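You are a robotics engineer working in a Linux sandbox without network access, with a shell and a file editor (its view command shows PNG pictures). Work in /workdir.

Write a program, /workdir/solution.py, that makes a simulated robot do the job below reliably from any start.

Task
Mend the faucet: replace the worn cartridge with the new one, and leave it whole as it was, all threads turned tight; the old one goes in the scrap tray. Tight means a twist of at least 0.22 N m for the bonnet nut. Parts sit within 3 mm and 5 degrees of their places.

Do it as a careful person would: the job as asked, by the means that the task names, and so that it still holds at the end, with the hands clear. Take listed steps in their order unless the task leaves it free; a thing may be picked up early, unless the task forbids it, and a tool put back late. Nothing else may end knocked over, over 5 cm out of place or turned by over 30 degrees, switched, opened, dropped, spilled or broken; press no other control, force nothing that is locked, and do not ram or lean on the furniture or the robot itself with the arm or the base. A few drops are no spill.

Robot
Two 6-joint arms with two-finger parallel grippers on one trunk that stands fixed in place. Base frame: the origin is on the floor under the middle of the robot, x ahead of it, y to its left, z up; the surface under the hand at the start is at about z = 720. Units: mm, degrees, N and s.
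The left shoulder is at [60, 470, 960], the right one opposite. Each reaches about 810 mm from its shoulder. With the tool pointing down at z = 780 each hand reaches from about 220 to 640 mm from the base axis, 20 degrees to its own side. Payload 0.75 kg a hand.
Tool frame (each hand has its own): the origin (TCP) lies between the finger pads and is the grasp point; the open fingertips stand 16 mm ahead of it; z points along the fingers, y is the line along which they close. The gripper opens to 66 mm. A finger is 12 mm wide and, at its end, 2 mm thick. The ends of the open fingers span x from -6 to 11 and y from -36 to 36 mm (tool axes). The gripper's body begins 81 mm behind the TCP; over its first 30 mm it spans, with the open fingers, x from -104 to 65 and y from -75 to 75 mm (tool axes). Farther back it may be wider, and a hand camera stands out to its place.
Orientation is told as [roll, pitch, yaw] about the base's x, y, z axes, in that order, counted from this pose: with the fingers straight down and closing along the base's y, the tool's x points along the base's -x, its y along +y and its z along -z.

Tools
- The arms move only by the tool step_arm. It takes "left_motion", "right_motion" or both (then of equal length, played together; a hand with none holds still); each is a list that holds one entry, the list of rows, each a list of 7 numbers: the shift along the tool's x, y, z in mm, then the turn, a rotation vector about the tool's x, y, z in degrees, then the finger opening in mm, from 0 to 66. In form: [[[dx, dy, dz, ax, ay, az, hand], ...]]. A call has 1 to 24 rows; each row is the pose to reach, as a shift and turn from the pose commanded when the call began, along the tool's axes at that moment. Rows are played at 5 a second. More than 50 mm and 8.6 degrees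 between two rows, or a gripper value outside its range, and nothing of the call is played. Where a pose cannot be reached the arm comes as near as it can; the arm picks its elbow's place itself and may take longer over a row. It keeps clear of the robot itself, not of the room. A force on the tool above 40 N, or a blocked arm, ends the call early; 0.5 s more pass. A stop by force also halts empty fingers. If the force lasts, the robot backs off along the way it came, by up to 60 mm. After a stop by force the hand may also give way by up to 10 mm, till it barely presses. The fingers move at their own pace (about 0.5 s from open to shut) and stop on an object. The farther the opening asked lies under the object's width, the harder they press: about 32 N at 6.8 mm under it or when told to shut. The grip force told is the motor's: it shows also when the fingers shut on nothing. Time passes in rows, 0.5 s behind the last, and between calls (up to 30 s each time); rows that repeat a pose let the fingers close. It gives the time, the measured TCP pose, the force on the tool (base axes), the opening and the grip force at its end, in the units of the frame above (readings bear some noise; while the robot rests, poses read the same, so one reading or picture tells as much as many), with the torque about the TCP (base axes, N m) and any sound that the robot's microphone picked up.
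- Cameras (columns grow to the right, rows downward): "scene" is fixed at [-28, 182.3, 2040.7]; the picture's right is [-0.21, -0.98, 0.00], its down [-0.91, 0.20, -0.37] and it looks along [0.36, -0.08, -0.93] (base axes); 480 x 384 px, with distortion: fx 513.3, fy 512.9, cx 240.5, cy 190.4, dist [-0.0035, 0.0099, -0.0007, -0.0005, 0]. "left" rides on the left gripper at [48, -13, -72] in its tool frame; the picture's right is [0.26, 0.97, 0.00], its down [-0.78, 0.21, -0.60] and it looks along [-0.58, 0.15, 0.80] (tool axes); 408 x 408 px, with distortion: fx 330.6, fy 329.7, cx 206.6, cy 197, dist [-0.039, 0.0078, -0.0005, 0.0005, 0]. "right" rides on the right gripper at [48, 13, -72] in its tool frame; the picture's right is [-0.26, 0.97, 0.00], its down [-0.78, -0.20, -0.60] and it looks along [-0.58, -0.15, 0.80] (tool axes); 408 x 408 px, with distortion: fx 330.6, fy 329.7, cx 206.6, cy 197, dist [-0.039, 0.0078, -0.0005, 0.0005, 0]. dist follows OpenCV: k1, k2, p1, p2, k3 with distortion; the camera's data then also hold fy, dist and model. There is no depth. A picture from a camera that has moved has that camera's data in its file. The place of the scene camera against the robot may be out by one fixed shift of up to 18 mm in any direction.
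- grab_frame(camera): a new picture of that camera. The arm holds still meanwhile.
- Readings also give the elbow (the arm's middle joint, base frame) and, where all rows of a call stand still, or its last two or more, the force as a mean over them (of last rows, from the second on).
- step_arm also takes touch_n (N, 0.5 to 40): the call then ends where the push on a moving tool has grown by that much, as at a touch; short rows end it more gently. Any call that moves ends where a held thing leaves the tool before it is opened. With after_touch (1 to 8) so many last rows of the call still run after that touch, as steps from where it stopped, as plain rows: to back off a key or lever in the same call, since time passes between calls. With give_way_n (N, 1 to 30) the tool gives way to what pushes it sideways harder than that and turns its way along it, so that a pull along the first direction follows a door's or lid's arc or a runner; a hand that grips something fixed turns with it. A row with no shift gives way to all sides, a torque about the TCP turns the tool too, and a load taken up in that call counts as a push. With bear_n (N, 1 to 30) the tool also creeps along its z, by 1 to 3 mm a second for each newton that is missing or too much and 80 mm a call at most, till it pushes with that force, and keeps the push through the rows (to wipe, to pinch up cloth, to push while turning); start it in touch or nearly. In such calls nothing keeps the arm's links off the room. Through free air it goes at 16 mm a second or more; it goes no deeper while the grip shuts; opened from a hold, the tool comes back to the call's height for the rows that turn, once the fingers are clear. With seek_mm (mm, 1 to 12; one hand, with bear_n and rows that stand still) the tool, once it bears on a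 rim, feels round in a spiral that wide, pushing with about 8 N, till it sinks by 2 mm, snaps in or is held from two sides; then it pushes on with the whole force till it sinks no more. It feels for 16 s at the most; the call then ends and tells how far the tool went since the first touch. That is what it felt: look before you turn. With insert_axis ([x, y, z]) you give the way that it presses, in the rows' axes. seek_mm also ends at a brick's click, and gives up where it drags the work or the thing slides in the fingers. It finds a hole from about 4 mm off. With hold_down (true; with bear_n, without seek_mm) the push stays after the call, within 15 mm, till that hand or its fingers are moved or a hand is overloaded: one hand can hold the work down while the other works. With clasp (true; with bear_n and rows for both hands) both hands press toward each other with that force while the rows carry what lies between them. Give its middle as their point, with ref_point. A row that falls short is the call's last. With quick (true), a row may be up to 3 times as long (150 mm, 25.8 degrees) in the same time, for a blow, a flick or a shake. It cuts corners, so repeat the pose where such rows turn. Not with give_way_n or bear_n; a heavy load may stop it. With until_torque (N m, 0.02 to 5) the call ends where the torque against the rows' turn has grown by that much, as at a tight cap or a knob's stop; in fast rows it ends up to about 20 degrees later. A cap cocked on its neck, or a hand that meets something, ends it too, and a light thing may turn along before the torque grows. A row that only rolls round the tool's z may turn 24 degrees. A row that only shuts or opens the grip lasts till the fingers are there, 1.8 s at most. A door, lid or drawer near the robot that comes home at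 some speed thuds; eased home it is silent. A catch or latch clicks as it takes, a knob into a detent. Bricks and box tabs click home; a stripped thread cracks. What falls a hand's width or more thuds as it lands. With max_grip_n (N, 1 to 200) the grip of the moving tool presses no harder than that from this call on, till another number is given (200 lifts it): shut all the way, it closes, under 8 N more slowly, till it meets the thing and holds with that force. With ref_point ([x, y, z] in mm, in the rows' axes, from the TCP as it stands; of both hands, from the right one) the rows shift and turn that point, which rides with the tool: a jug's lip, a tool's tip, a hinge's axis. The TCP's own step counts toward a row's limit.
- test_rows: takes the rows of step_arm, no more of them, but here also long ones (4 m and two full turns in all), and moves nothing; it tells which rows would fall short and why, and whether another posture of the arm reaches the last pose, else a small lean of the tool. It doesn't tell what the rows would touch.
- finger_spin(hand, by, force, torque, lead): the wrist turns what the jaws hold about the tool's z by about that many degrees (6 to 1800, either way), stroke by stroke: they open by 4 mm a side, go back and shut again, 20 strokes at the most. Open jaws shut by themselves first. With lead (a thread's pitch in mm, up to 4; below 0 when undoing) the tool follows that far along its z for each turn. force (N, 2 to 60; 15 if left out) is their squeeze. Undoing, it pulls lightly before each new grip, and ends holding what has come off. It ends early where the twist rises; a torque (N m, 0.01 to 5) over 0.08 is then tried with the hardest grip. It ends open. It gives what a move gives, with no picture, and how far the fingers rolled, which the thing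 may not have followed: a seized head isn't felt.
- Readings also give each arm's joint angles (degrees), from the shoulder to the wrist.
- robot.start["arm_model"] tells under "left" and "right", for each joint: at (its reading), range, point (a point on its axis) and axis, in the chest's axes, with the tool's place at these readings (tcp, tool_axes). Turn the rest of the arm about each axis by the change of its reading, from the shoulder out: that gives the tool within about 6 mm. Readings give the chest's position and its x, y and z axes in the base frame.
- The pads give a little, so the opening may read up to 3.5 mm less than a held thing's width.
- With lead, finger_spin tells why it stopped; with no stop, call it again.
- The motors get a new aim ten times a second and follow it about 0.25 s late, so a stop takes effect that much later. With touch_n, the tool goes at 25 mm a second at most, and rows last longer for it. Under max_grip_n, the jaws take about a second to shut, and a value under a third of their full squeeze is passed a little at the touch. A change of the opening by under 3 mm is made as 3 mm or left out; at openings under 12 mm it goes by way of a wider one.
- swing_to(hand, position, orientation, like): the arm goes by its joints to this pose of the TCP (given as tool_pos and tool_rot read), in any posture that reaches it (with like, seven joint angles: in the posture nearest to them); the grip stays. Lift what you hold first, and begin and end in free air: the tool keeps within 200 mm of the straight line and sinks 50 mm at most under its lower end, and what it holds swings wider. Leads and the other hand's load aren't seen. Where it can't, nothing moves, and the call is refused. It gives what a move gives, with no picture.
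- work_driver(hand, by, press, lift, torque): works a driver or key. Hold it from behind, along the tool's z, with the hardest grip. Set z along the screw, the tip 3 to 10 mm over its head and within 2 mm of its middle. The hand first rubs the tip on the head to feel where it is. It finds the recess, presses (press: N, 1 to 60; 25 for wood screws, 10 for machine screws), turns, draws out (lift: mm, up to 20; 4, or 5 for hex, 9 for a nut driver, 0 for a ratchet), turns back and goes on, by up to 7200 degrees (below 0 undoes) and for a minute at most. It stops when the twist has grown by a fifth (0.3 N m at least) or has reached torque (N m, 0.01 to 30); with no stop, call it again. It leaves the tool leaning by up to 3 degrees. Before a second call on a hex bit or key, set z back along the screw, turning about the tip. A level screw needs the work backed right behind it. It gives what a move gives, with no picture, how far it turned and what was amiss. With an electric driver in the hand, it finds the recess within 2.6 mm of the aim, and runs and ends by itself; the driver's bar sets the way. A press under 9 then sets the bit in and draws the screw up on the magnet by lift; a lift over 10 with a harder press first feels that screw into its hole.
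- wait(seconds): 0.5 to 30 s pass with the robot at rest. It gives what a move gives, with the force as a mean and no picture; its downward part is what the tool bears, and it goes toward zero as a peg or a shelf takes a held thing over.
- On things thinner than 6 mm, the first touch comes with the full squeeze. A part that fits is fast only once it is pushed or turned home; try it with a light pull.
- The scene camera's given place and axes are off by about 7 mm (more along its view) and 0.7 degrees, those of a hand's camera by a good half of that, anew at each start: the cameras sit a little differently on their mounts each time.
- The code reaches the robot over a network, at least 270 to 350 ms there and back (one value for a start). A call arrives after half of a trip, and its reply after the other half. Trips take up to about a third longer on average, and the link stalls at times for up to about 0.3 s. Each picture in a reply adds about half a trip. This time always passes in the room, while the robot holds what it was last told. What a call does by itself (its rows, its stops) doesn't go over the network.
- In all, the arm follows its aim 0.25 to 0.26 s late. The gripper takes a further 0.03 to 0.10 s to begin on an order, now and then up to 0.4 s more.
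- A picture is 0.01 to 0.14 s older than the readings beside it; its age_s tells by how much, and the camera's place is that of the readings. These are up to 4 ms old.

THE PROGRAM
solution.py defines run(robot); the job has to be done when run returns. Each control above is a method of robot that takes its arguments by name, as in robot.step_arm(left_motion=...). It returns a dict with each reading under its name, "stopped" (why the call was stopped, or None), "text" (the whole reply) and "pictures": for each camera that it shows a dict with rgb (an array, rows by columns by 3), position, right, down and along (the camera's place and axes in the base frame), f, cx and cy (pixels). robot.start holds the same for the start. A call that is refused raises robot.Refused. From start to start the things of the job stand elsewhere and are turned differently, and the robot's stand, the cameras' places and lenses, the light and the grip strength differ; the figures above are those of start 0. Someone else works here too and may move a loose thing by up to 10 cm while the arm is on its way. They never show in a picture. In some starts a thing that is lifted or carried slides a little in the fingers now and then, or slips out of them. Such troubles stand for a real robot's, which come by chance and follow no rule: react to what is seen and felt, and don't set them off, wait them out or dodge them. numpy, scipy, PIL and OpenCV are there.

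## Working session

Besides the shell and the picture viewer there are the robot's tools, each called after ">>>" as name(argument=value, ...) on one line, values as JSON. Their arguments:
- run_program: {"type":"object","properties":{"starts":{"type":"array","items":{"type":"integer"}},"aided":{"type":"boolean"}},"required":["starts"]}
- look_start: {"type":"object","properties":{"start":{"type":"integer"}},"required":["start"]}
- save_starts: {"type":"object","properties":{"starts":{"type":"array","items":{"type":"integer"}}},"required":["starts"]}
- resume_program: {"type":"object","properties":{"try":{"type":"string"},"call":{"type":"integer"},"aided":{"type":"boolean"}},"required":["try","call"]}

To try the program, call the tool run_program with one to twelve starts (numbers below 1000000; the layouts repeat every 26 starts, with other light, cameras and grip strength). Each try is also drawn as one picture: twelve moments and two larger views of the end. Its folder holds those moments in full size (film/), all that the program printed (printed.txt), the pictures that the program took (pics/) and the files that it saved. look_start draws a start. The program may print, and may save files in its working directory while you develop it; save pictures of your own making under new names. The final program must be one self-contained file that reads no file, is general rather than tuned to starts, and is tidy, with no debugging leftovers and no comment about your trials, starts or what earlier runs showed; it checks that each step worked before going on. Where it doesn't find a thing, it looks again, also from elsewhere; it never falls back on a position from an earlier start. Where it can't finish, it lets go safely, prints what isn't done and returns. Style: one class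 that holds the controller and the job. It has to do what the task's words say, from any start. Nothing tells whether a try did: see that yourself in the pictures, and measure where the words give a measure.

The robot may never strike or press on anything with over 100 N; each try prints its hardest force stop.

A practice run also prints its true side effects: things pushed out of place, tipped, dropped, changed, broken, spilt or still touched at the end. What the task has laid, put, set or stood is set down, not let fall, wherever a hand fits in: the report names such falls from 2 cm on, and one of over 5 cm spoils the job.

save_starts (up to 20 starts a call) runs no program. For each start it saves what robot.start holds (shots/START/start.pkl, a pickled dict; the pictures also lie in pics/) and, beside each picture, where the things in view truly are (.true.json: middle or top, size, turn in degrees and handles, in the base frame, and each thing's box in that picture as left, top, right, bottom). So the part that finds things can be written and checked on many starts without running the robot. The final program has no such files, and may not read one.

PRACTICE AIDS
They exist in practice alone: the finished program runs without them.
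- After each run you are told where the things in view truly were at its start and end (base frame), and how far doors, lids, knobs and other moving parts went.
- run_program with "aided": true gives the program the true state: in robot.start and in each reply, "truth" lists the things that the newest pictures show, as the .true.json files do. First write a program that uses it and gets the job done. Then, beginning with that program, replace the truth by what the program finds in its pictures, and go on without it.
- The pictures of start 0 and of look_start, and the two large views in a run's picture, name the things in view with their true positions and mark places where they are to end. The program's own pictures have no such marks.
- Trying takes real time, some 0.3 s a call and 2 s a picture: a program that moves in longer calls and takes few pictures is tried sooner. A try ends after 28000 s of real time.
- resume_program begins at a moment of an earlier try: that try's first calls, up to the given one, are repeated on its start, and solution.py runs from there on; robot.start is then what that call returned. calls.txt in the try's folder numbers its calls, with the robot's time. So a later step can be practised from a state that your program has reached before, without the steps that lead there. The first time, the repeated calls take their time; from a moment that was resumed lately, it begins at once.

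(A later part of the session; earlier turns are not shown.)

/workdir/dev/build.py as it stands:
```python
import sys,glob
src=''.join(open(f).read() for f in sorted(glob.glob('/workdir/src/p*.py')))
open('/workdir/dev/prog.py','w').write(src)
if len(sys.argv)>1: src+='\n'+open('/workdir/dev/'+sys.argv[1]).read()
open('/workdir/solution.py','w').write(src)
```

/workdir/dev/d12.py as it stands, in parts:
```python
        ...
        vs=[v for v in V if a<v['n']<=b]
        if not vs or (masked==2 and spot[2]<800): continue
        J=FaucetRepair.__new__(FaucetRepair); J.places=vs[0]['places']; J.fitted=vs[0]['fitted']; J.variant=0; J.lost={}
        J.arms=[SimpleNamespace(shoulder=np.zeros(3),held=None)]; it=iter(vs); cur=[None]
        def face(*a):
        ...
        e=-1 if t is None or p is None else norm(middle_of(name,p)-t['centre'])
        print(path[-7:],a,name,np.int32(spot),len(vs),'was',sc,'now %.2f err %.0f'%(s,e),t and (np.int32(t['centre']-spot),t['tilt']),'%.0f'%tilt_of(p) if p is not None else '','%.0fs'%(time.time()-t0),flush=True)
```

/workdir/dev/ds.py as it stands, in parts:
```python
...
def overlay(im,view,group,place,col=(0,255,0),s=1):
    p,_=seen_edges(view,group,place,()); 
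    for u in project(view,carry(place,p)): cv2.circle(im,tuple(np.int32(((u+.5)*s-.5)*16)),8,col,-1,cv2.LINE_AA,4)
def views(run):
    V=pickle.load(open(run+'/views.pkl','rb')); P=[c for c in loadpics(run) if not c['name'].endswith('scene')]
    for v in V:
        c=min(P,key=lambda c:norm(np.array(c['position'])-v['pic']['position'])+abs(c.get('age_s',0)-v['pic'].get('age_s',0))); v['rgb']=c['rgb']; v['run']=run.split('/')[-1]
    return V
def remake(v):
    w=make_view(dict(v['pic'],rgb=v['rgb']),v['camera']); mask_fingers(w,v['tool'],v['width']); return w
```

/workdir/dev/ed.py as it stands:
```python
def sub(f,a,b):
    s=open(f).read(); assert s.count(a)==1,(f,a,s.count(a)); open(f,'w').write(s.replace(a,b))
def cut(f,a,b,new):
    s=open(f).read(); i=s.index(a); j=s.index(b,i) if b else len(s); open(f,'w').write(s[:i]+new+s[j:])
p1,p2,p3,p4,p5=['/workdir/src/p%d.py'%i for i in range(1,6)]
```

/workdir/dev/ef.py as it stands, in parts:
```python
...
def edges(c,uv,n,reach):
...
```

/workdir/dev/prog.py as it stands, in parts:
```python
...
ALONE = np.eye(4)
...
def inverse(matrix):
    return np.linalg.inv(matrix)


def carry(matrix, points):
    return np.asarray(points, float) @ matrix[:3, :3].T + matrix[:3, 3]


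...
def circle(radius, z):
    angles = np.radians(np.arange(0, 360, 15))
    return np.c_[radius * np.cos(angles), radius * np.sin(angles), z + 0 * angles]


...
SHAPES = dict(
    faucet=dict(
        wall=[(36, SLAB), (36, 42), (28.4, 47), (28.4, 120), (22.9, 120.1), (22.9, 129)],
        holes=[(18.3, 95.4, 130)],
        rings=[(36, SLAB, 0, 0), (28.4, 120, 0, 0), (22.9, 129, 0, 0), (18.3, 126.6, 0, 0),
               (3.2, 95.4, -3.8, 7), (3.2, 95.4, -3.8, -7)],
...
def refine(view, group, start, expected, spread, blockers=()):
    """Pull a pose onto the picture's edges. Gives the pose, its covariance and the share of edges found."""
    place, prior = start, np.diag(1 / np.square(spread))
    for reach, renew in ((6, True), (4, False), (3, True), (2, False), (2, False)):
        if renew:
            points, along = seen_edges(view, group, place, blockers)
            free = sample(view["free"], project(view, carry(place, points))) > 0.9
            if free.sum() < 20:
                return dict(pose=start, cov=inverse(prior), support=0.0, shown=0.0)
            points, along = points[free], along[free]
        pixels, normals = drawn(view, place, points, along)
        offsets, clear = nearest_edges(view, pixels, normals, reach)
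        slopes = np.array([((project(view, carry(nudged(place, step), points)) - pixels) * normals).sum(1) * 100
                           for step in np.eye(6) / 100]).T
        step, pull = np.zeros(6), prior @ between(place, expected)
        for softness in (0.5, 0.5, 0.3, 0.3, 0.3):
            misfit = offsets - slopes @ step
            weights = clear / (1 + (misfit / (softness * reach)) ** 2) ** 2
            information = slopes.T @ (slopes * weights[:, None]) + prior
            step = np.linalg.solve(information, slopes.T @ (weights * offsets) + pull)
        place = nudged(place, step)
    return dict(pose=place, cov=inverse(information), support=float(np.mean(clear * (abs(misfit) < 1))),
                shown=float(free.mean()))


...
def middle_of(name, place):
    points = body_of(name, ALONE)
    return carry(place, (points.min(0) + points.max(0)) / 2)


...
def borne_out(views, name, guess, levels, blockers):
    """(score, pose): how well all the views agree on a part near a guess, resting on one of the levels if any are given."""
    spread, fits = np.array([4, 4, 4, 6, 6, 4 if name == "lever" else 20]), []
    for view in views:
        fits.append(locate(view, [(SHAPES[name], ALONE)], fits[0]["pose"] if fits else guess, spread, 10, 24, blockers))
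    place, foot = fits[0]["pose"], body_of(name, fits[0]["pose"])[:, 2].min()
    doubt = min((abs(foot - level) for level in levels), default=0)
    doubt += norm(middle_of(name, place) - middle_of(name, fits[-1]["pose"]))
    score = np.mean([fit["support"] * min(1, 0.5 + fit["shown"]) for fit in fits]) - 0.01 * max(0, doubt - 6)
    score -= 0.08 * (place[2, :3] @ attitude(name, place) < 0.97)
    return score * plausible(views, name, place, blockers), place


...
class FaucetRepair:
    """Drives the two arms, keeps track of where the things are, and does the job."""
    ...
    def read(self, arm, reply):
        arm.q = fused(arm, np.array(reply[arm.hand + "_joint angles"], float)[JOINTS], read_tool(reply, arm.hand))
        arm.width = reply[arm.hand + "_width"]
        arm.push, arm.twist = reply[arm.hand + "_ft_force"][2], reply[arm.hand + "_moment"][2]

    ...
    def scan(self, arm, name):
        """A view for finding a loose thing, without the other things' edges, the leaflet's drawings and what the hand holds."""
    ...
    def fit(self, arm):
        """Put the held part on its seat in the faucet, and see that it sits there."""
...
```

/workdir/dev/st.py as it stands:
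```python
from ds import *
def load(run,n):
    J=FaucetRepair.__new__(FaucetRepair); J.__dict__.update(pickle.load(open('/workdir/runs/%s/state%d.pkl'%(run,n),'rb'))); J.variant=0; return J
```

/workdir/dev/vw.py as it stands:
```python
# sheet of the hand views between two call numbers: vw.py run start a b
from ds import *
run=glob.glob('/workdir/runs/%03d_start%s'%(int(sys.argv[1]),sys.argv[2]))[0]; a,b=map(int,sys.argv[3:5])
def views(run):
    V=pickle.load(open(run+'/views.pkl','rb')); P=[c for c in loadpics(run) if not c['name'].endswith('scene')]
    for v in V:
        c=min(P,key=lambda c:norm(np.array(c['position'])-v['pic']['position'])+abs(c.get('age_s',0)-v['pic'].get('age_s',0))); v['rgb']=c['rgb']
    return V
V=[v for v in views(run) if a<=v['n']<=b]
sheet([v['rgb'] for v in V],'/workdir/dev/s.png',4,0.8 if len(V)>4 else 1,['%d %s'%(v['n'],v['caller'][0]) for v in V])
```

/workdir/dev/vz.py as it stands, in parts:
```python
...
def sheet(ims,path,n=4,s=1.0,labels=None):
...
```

>>> resume_program(try="042_start6", call=90, aided=true)

```text
start 6: the program ran to its end; ended at 917 s after 186 calls; force stops 0; side effects: none; picture: runs/045_start6/film.png
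truly, at the start (base frame, mm): new cartridge middle [462.0, -9.0, 758.0], turned -175.0 degrees; trim dome middle [403.0, 120.0, 856.0], turned -45.0 degrees; faucet lever middle [381.0, 98.0, 892.0], turned -45.0 degrees; scrap tray top [502.0, -139.0, 724.0], turned -136.0 degrees; scrap tray middle [502.0, -139.0, 734.0], turned -136.0 degrees; faucet leaflet middle [563.0, 420.0, 853.0], turned -47.0 degrees
truly, at the end (base frame, mm): new cartridge middle [462.0, -9.0, 758.0], turned -175.0 degrees; bonnet nut middle [403.0, 120.0, 852.0], turned -45.0 degrees; trim dome middle [315.0, 535.0, 736.0], turned -55.0 degrees; faucet lever middle [437.0, 333.0, 739.0], turned -29.0 degrees; worn cartridge middle [402.0, 119.0, 853.0], turned -45.0 degrees; scrap tray top [502.0, -139.0, 724.0], turned -136.0 degrees; faucet leaflet middle [565.0, 422.0, 853.0], turned -47.0 degrees
[138] Mishap: the dome does not stay where it is seen
[198] Mishap: the dome does not stay where it is seen
[251] Mishap: the dome does not stay where it is seen
[276] The faucet is mended, and the worn cartridge is in the scrap tray.
```

```bash
cd /workdir/dev; export PYTHONPATH=.:$PYTHONPATH; grep -E "identify|sight|plan|grip|Mishap" ../runs/045_start6/trace.txt | cut -c1-170 | head -44; ls ../runs/045_start6/pics | head -5; python vw.py 45 6 100 140
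```

```text
  94-96 t304 identify  dome at [ 394.15  120.68  849.00] score 0.19 | est-true [  56.49 -367.08  111.05] yaw -131/-145 tilt 33/0
  96-99 t312 identify  dome at [ 346.00  244.00  720.00] score 0.24 | est-true [  44.22 -327.15   42.17] yaw 110/-145 tilt 61/0
  99-101 t318 identify  dome at [ 338.00  296.00  720.00] score 0.12 | est-true [  27.74 -290.31   24.97] yaw -22/-145 tilt 116/0
 101-105 t334 identify  dome at [ 486.00  368.00  720.00] score 0.46 | est-true [ 159.84 -192.71    5.70] yaw 41/-145 tilt 116/0
 105-108 t347 identify  dome at [ 310.00  340.00  720.00] score 0.22 | est-true [   1.25 -165.26    9.25] yaw 95/-145 tilt 96/0
 108-112 t362 identify  dome at [ 434.00  384.00  720.00] score 0.78 | est-true [ 128.23 -122.73   13.31] yaw 17/-145 tilt 112/0
 112-113 t362 sight l lever True | est-true [-7.57  1.61  0.05] yaw -118/-119 tilt 0/0
 113-113 t362 plan  ('dome', 'table') left tool [ 437.81  407.20  767.89] tilt 22 -> hand
 115-116 t386 sight l dome True | est-true [ 128.95 -114.14   14.18] yaw 42/-145 tilt 109/0
 116-116 t386 plan  ('dome', 'table') left tool [ 444.17  421.05  758.72] tilt 19 -> aside
 118-119 t404 sight l dome False | est-true [ 128.95 -114.14   14.18] yaw 42/-145 tilt 109/0
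 121-122 t413 sight l dome True | est-true [ 127.22 -115.16   14.64] yaw 43/-145 tilt 102/0
 122-122 t413 plan  ('dome', 'table') left tool [ 441.89  419.53  758.58] tilt 22 -> aside
 123-124 t430 sight l dome False | est-true [ 127.22 -115.16   14.64] yaw 43/-145 tilt 102/0
 125-126 t435 sight l dome True | est-true [ 128.67 -117.18   14.84] yaw 43/-145 tilt 103/0
 126-126 t435 plan  ('dome', 'table') left tool [ 443.31  417.49  758.78] tilt 23 -> aside
 127-128 t451 sight l dome False | est-true [ 128.67 -117.18   14.84] yaw 43/-145 tilt 103/0
 129-130 t457 sight l dome True | est-true [ 127.17 -115.42   14.22] yaw 43/-145 tilt 103/0
 130-130 t457 plan  ('dome', 'table') left tool [ 441.82  419.26  758.15] tilt 23 -> aside
 131-132 t473 sight l dome False | est-true [ 127.17 -115.42   14.22] yaw 43/-145 tilt 103/0
 133-134 t478 sight l dome True | est-true [ 128.85 -116.88   14.10] yaw 43/-145 tilt 103/0
 134-134 t478 plan  ('dome', 'table') left tool [ 443.48  417.78  758.04] tilt 23 -> aside
 135-136 t495 sight l dome False | est-true [ 128.85 -116.88   14.10] yaw 43/-145 tilt 103/0
 137-138 t500 sight l dome True | est-true [ 125.65 -113.22   13.06] yaw 43/-145 tilt 103/0
Mishap: the dome does not stay where it is seen
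 142-146 t520 identify  dome at [ 434.00  384.00  720.00] score 0.85 | est-true [ 116.74 -110.23   18.95] yaw -135/-145 tilt 68/0
 146-147 t520 sight l lever False | est-true [-7.57  1.61  0.05] yaw -118/-119 tilt 0/0
 149-150 t533 sight l lever True | est-true [-7.53  1.50 -0.60] yaw -119/-119 tilt 0/0
 150-150 t533 plan  ('dome', 'table') left tool [ 426.37  419.80  760.47] tilt 32 -> hand
 153-154 t548 sight l dome False | est-true [ 116.74 -110.23   18.95] yaw -137/-145 tilt 68/0
 157-158 t557 sight l dome True | est-true [ 118.67 -108.44   18.68] yaw -137/-145 tilt 72/0
 158-158 t557 plan  ('dome', 'table') left tool [ 428.58  421.85  760.68] tilt 28 -> hand
 161-162 t570 sight l dome False | est-true [ 118.67 -108.44   18.68] yaw -137/-145 tilt 72/0
 165-166 t579 sight l dome True | est-true [ 124.24 -114.86   19.84] yaw -137/-145 tilt 72/0
 166-166 t579 plan  ('dome', 'table') left tool [ 434.19  415.46  761.89] tilt 28 -> hand
 169-170 t593 sight l dome False | est-true [ 124.24 -114.86   19.84] yaw -137/-145 tilt 72/0
 173-174 t602 sight l dome True | est-true [ 124.96 -116.03   19.86] yaw -137/-145 tilt 73/0
 174-174 t602 plan  ('dome', 'table') left tool [ 434.94  414.31  761.95] tilt 27 -> hand
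 177-178 t616 sight l dome False | est-true [ 124.96 -116.03   19.86] yaw -137/-145 tilt 73/0
 181-182 t626 sight l dome True | est-true [ 125.17 -115.62   19.94] yaw -137/-145 tilt 73/0
 182-182 t626 plan  ('dome', 'table') left tool [ 435.15  414.72  762.04] tilt 27 -> hand
 185-186 t639 sight l dome False | est-true [ 125.17 -115.62   19.94] yaw -137/-145 tilt 73/0
 189-190 t648 sight l dome True | est-true [ 125.01 -115.88   19.93] yaw -137/-145 tilt 73/0
 190-190 t648 plan  ('dome', 'table') left tool [ 434.98  414.46  762.01] tilt 27 -> hand
121_scene.json
121_scene.png
123_left.json
123_left.png
125_left.json
```

View /workdir/dev/s.png

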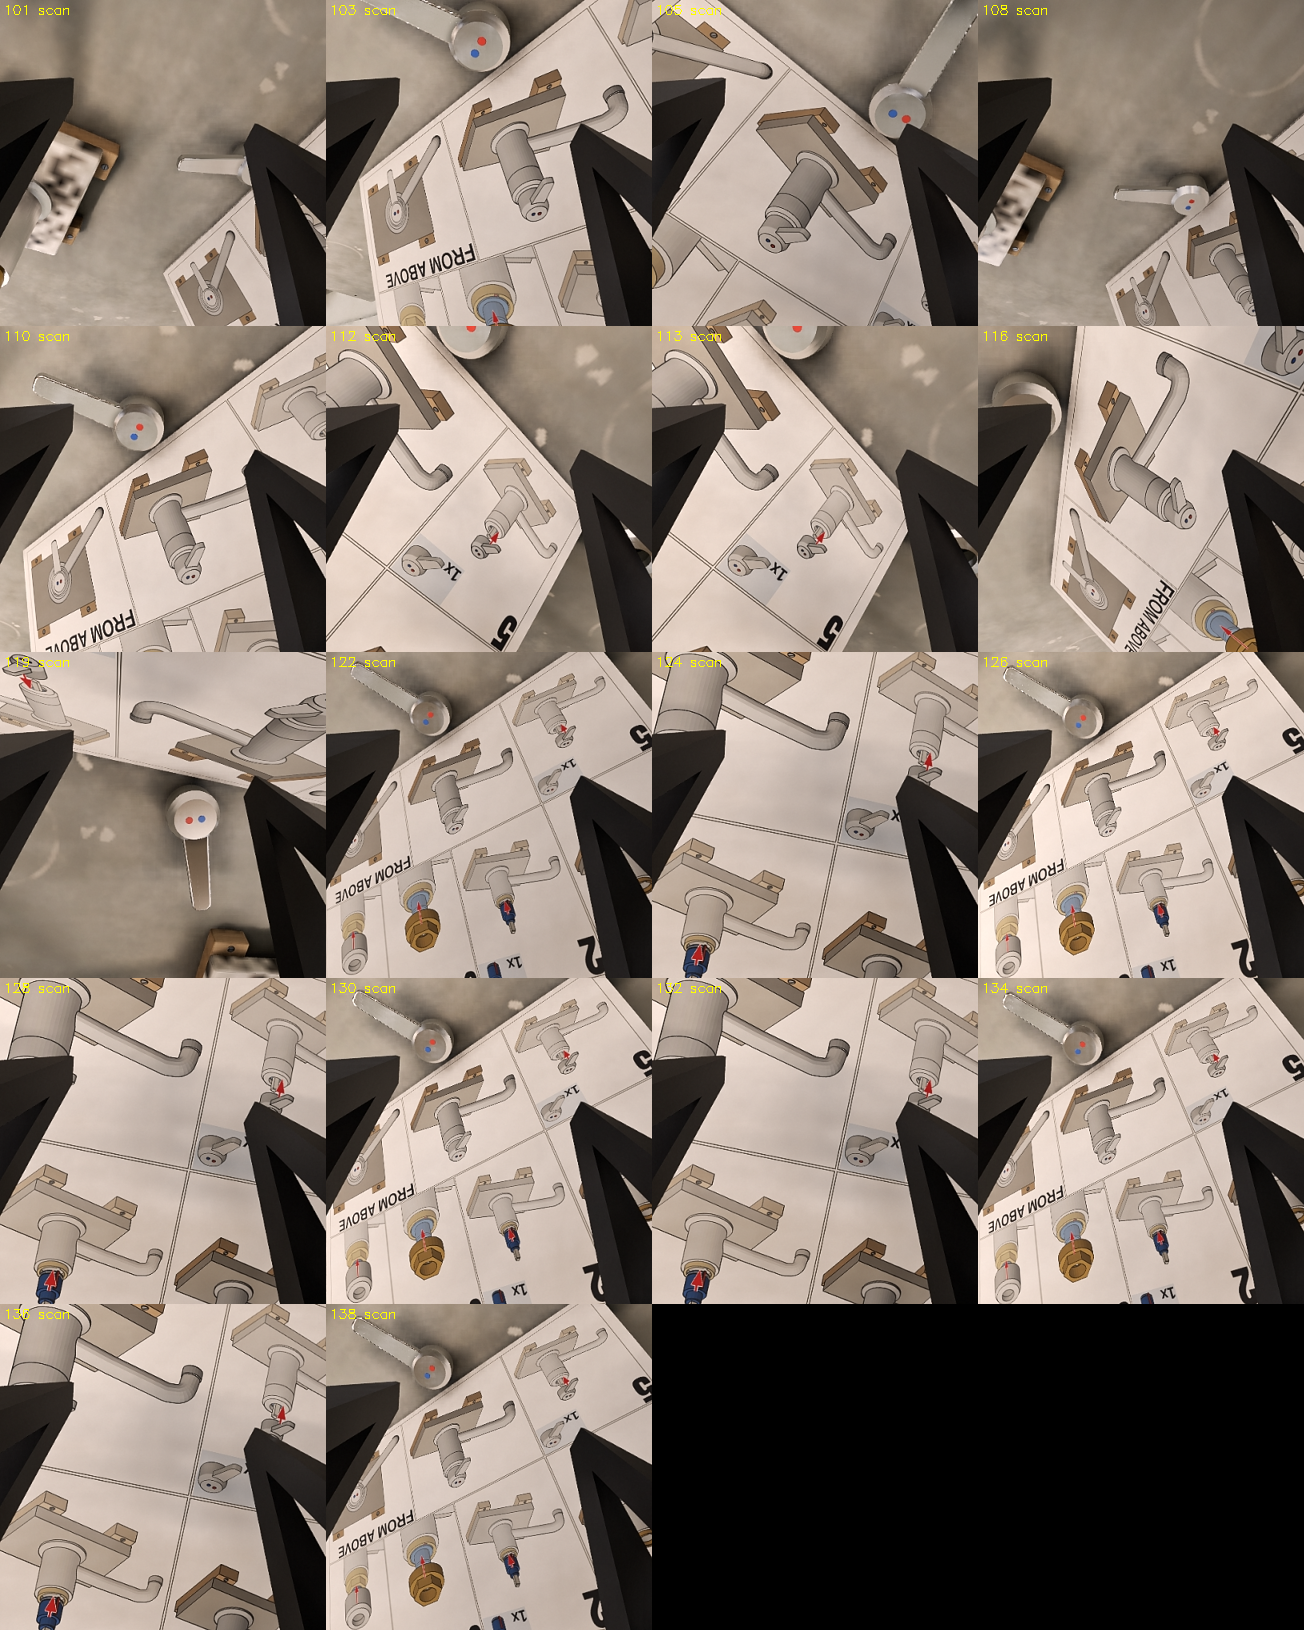

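```bash
cd /workdir/dev; export PYTHONPATH=.:$PYTHONPATH; python build.py; cat > /tmp/t.py <<'E'
from st import *
V=[v for v in views('/workdir/runs/045_start6') if v['n'] in (110,112,116,122)]
P=[v for v in views('/workdir/runs/045_start6') if v['n']==116][0]['places']['dome']
ims=[]
for v in V:
    J=FaucetRepair.__new__(FaucetRepair); J.places=v['places']; J.fitted=v['fitted']; J.lost={}; J.arms=[SimpleNamespace(held=None)]
    J.look=lambda arm: remake(v); w=J.scan(J.arms[0],'dome')
    im=np.uint8(v['rgb']*(0.45+0.55*w['free'][...,None])); overlay(im,w,[(SHAPES['dome'],ALONE)],P); ims.append(im)
    f=refine(w,[(SHAPES['dome'],ALONE)],P,P,np.array([4,4,4,6,6,20])); print(f['support'],f['shown'],carry(inverse(v['places']['leaflet']),middle_of('dome',P)))
sheet(ims,'/workdir/dev/s.png',4,1)
E
python /tmp/t.py
```

```text
0.840744708717323 0.539906103286385 [ 27.07  73.60  11.60]
0.8145868594452772 0.5502392344497608 [ 27.07  73.60  11.60]
0.21130280676080912 0.2222222222222222 [ 27.07  73.60  11.60]
0.3978363594429752 0.39919354838709675 [ 27.07  73.60  11.60]
```

View /workdir/dev/s.png

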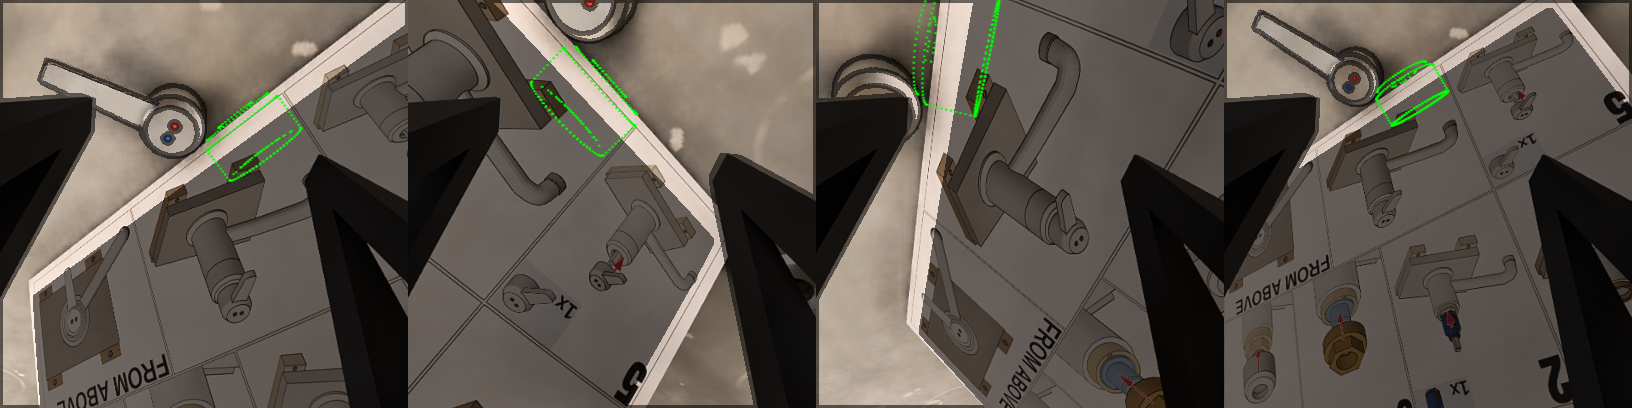

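```bash
cd /workdir/dev; export PYTHONPATH=.:$PYTHONPATH; cat > /tmp/e.py <<'E'
from ed import *
sub(p1,'''    """Pull a pose onto the picture's edges. Gives the pose, its covariance and the share of edges found."""''',
'''    """Pull a pose onto the picture's edges.

    Gives the pose, its covariance, the share of edges that is shown, the share of those that is found (support),
    and the latter for the direction in which it is least.
    """''')
sub(p1,'support=0.0, shown=0.0)','shown=0.0, support=0.0, least=0.0)')
sub(p1,'''    return dict(pose=place, cov=inverse(information), support=float(np.mean(clear * (abs(misfit) < 1))),
                shown=float(free.mean()))
''','''    found, facing = clear * (abs(misfit) < 1), (normals @ circle(1, 0)[:, :2].T) ** 2 + 1e-6
    return dict(pose=place, cov=inverse(information), shown=free.mean(), support=found.mean(),
                least=(found @ facing / facing.sum(0)).min())
''')
sub(p1,'''np.mean([fit["support"] * min(1, 0.5 + fit["shown"]) for fit in fits])''','''np.mean([min(fit["support"], 1.4 * fit["least"]) * min(1, 0.5 + fit["shown"]) for fit in fits])''')
s=open('d12.py').read()
s=s.replace("if not vs or","if not vs or float(sc)<0.36 or").replace("J.arms=[SimpleNamespace(shoulder=np.zeros(3),held=None)]","J.arms=[SimpleNamespace(shoulder=np.zeros(3),held=None)]").replace("print(path[-7:]","print(path[-11:]")
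open('d13.py','w').write(s)
E
python /tmp/e.py; python build.py; (python d13.py 0 '045*' '044*' '043*' '042_start16' '042_start24' '042_start19' > /tmp/a.txt 2>&1 &  python d13.py 0 '037*' '039*' '041*' '042_start6' > /tmp/b.txt 2>&1 & sleep 560; cat /tmp/a.txt /tmp/b.txt | sed 's/, dtype=int32//; s/array//' | cut -c1-130)
```

```text
/045_start6 101 dome [ 486  368  720] 2 was 0.46 now 0.26 err 248 (([-171,  167,   16]), 0) 84 3s
/045_start6 108 dome [ 434  384  720] 2 was 0.78 now 0.27 err 176 (([-119,  151,   16]), 0) 102 3s
/045_start6 142 dome [ 434  384  720] 2 was 0.85 now 0.21 err 165 (([-119,  151,   16]), 0) 101 3s
/045_start6 202 dome [ 438  384  720] 2 was 0.74 now 0.17 err 156 (([-123,  151,   16]), 0) 85 3s
/045_start6 259 dome [ 490  360  720] 2 was 0.47 now 0.30 err 279 (([-175,  175,   16]), 0) 94 7s
/045_start6 268 dome [ 322  512  720] 2 was 0.80 now 0.80 err 9 (([-7, 23, 16]), 0) 3 7s
044_start18 55 lever [ 530  256  720] 2 was 0.59 now 0.59 err 8 (([  3,  18,  18]), 114) 112 23s
043_start10 56 lever [ 454  352  720] 2 was 0.61 now 0.61 err 17 (([ 52, -34,  18]), 114) 112 21s
042_start16 53 lever [ 454  288  720] 2 was 0.81 now 0.81 err 5 (([-61,  11,  19]), 0) 1 24s
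042_start16 81 dome [ 454  288  720] 2 was 0.42 now 0.30 err 266 (([  46, -253,   16]), 180) 36 6s
042_start16 111 dome [ 522   84  720] 2 was 0.69 now 0.69 err 6 (([-22, -49,  16]), 180) 173 9s
042_start16 215 nut [ 438  280  720] 2 was 0.66 now 0.66 err 5 (([  6, -48,  11]), 180) 180 7s
042_start16 368 new [ 458   28  720] 1 was 0.42 now 0.42 err 10 (([ 28,  21,  17]), 90) 89 4s
042_start16 466 new [ 486   72  720] 1 was 0.49 now 0.49 err 6 (([  0, -23,  17]), 90) 91 4s
042_start16 672 new [ 318    8  720] 2 was 0.80 now 0.80 err 4 (([  2, -14,  39]), 0) 0 6s
042_start16 692 new [ 318    8  720] 2 was 0.82 now 0.82 err 4 (([  4, -15,  39]), 0) 0 6s
042_start16 856 dome [398 -84 720] 2 was 0.72 now 0.72 err 3 (([ 13, -25,  16]), 0) 0 8s
042_start24 53 lever [ 458  384  720] 2 was 0.64 now 0.66 err 59 (([-35,  25,  18]), 114) 112 22s
042_start24 121 dome [ 414  220  720] 2 was 0.74 now 0.74 err 6 (([  4,  34,  16]), 180) 180 14s
042_start24 206 nut [ 406  125  849] 2 was 0.84 now 0.84 err 6 (([-3, -5,  8]), 0) 1 3s
042_start24 260 nut [ 466  300  720] 2 was 0.93 now 0.93 err 7 (([ 6, -3, 11]), 0) 0 7s
042_start24 470 nut [ 490  252  720] 2 was 0.78 now 0.78 err 7 (([ 7, -9, 11]), 180) 180 7s
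042_start24 642 dome [ 506 -176  720] 2 was 0.75 now 0.75 err 6 (([ 17, -30,  16]), 0) 0 8s
042_start19 84 dome [ 426  196  720] 2 was 0.73 now 0.73 err 9 (([ 28,  34,  16]), 0) 0 16s
042_start19 144 nut [ 486  280  720] 2 was 0.78 now 0.78 err 9 (([-34,  22,  11]), 180) 180 8s
042_start19 345 new [ 310    0  720] 2 was 0.78 now 0.78 err 10 (([-3, -8, 39]), 0) 0 8s
042_start19 418 nut [ 506 -220  720] 2 was 0.90 now 0.90 err 7 (([ 11,   3,  11]), 0) 0 7s
042_start19 564 lever [ 302  328  720] 2 was 0.78 now 0.78 err 6 (([-26,  30,  19]), 0) 2 22s
037_start31 178 worn [ 470 -168  720] 2 was 0.75 now 0.75 err 5 (([-11,   5,  39]), 0) 0 14s
037_start31 350 dome [ 330 -192  720] 2 was 0.76 now 0.76 err 6 (([-3,  0, 16]), 0) 0 8s
037_start31 427 lever [ 554 -200  720] 2 was 0.82 now 0.82 err 6 (([-23, -30,  19]), 0) 1 24s
037_start31 471 lever [ 554 -200  720] 2 was 0.77 now 0.78 err 6 (([-23, -30,  19]), 0) 1 21s
037_start32 101 dome [ 230  428  720] 2 was 0.71 now 0.71 err 10 (([-6, 18, 16]), 0) 0 6s
037_start32 162 nut [ 462  220  720] 2 was 0.85 now 0.85 err 9 (([  3, -11,  11]), 0) 0 7s
037_start34 157 nut [ 622  224  720] 2 was 0.89 now 0.89 err 5 (([ 19, -11,  11]), 0) 0 7s
037_start34 327 nut [ 622  224  720] 2 was 0.90 now 0.90 err 4 (([ 19, -11,  11]), 0) 0 7s
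037_start34 337 nut [ 622  224  720] 2 was 0.89 now 0.89 err 4 (([ 19, -11,  11]), 0) 0 7s
037_start34 345 nut [ 622  224  720] 2 was 0.89 now 0.89 err 5 (([ 19, -11,  11]), 0) 0 7s
037_start34 357 nut [ 622  224  720] 2 was 0.89 now 0.89 err 4 (([ 19, -11,  11]), 0) 1 7s
037_start34 366 nut [ 622  224  720] 2 was 0.93 now 0.93 err 5 (([ 19, -11,  11]), 0) 1 7s
037_start34 380 nut [ 622  224  720] 2 was 0.91 now 0.91 err 4 (([ 19, -11,  11]), 0) 0 6s
037_start34 390 nut [ 622  224  720] 2 was 0.92 now 0.92 err 4 (([ 19, -11,  11]), 0) 0 6s
037_start34 399 nut [ 622  224  720] 2 was 0.89 now 0.89 err 4 (([ 19, -11,  11]), 0) 0 7s
037_start34 409 nut [ 622  224  720] 2 was 0.90 now 0.90 err 4 (([ 19, -11,  11]), 0) 1 9s
037_start34 417 nut [ 622  224  720] 2 was 0.91 now 0.91 err 4 (([ 19, -11,  11]), 0) 0 8s
037_start35 63 lever [ 430  192  720] 2 was 0.70 now 0.70 err 4 (([-6, 26, 19]), 0) 3 21s
037_start35 246 new [318 -72 720] 2 was 0.75 now 0.75 err 2 (([ 1, -8, 39]), 0) 0 8s
037_start35 360 nut [ 326  368  720] 2 was 0.62 now 0.62 err 3 (([ 5, -9, 11]), 180) 178 7s
037_start35 416 nut [ 289  396  720] 2 was 0.66 now 0.65 err 3 (([ 41, -37,  11]), 180) 179 7s
037_start35 636 dome [ 450  340  720] 2 was 0.60 now 0.60 err 5 (([ -2, -15,  16]), 180) 175 8s
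037_start35 640 dome [ 438  288  720] 2 was 0.59 now 0.59 err 5 (([ 10,  37,  16]), 180) 175 9s
037_start35 646 dome [ 502   60  720] 2 was 0.38 now 0.27 err 258 (([-54, 265,  16]), 180) 78 8s
037_start35 692 dome [ 446  345  720] 2 was 0.57 now 0.58 err 5 (([  1, -20,  16]), 180) 176 8s
037_start36 94 dome [ 518  280  720] 2 was 0.68 now 0.68 err -1 None 175 8s
037_start36 190 nut [ 426  156  720] 2 was 0.54 now 0.05 err 43 (([80, -4, 20]), 145) 101 4s
037_start36 203 nut [ 506  160  720] 2 was 0.70 now 0.70 err 16 (([ 0, -8, 20]), 145) 145 14s
037_start36 365 new [494 -36 720] 2 was 0.66 now 0.66 err 17 (([15, -8, 16]), 90) 88 8s
037_start36 478 nut [ 586 -292  720] 2 was 0.87 now 0.87 err 18 (([ 2, -8, 11]), 0) 1 6s
037_start36 589 dome [ 438 -144  720] 2 was 0.72 now 0.72 err 15 (([  1, -15,  16]), 0) 0 7s
037_start36 640 dome [ 318    0  720] 2 was 0.65 now 0.65 err 13 (([  5, -48,  16]), 180) 177 8s
039_start51 76 dome [ 522  163  849] 2 was 0.70 now 0.70 err 13 (([ -2, -13,   8]), 0) 1 3s
039_start51 411 lever [ 562  444  720] 2 was 0.58 now 0.79 err 13 (([-38, -10,  19]), 0) 0 20s
/041_start0 52 lever [ 394  496  720] 2 was 0.38 now 0.26 err 127 (([-36,  75,  17]), 90) 100 21s
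/041_start0 56 lever [ 434  532  720] 2 was 0.78 now 0.78 err 6 (([-76,  39,  17]), 90) 90 21s
/041_start0 188 nut [ 478  312  720] 2 was 0.74 now 0.76 err 6 (([ 10,  15,  11]), 180) 179 7s
/041_start0 368 new [ 450  392  720] 2 was 0.83 now 0.84 err 6 (([  5,  19,  39]), 0) 0 7s
/041_start0 498 nut [ 422  384  720] 2 was 0.91 now 0.91 err 5 (([  6,  18,  11]), 0) 0 7s
041_start16 59 lever [ 434  332  720] 2 was 0.77 now 0.79 err 4 (([-52,  14,  19]), 0) 1 25s
041_start18 54 lever [ 546  216  720] 2 was 0.75 now 0.83 err 12 (([ 29, -45,  14]), 175) 175 25s
/041_start3 83 dome [ 470  324  720] 2 was 0.74 now 0.74 err 3 (([-26, -13,  16]), 180) 174 10s
/041_start3 288 new [ 434  388  720] 2 was 0.59 now 0.59 err 3 (([-29, -23,  16]), 90) 94 9s
/041_start3 349 new [ 554 -248  720] 2 was 0.77 now 0.77 err 2 (([-12, -16,  39]), 0) 1 8s
/041_start3 556 dome [ 482  408  720] 2 was 0.68 now 0.68 err 3 (([-20,  -6,  29]), 34) 34 9s
/041_start3 582 dome [ 446  376  720] 2 was 0.70 now 0.70 err 5 (([-27, -14,  16]), 180) 179 8s
/042_start6 56 lever [ 486  368  720] 2 was 0.46 now 0.88 err 9 (([-49, -35,  19]), 0) 1 26s
/042_start6 60 lever [ 434  384  720] 2 was 0.44 now 0.83 err 7 (([  3, -51,  19]), 0) 0 30s
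/042_start6 64 lever [ 446  332  720] 2 was 0.80 now 0.80 err 8 (([-9,  1, 19]), 0) 1 27s
/042_start6 99 dome [ 486  368  720] 2 was 0.61 now 0.24 err 258 (([-171,  167,   16]), 0) 174 3s
```

```bash
cd /workdir/dev; wc -l src/*.py; ls; ls ../runs | tail -20
```

```text
__pycache__
a1.py
a10.py
a11.py
a12.py
a13.py
a14.py
a2.py
a3.py
a4.py
a5.py
a6.py
a7.py
a8.py
a9.py
ba.py
ba4.pkl
build.py
c4.py
d1.py
d10.py
d11.py
d12.py
d13.py
d2.py
d3.py
d4.py
d5.py
d6.py
d7.py
d8.py
d9.py
ds.py
e1.py
e10.py
e11.py
e12.py
e2.py
e3.py
e4.py
e5.py
e6.py
e7.py
e8.py
e9.py
ed.py
ef.py
g1.npy
g1.py
g2.py
hx.py
hy.py
kin.py
lg.py
lib0.py
lost.pkl
prog.py
resume.txt
s.png
s1.png
scenes.pkl
sh.py
sl.py
sm.py
st.py
sv.py
t1.py
t2.py
t3.py
t4.py
t5.py
t6.py
t7.py
t8.py
tp.py
tray.pkl
valid_v1.py
valid_v2.py
vw.py
vz.py
x1.py
x2.py
x3.py
x4.py
x4r.py
x5.py
x6.py
x7.py
x8.py
x9.py
038_start49
038_start50
038_start51
039_start49
039_start51
040_start42
040_start51
041_start0
041_start16
041_start18
041_start3
042_start10
042_start16
042_start18
042_start19
042_start24
042_start6
043_start10
044_start18
045_start6wc: 'src/*.py': No such file or directory
```

```bash
cd /workdir/dev; cat src/p1.py
```

```text
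cat: src/p1.py: No such file or directory
```

```bash
cd /workdir; ls; cat dev/build.py; wc -l src/*.py; cat dev/ed.py
```

```text
dev
pics
runs
shots
solution.py
src
start0
v
import sys,glob
src=''.join(open(f).read() for f in sorted(glob.glob('/workdir/src/p*.py')))
open('/workdir/dev/prog.py','w').write(src)
if len(sys.argv)>1: src+='\n'+open('/workdir/dev/'+sys.argv[1]).read()
open('/workdir/solution.py','w').write(src)
  731 src/p1.py
  209 src/p2.py
  289 src/p3.py
  376 src/p4.py
  311 src/p5.py
 1916 total
def sub(f,a,b):
    s=open(f).read(); assert s.count(a)==1,(f,a,s.count(a)); open(f,'w').write(s.replace(a,b))
def cut(f,a,b,new):
    s=open(f).read(); i=s.index(a); j=s.index(b,i) if b else len(s); open(f,'w').write(s[:i]+new+s[j:])
p1,p2,p3,p4,p5=['/workdir/src/p%d.py'%i for i in range(1,6)]
```

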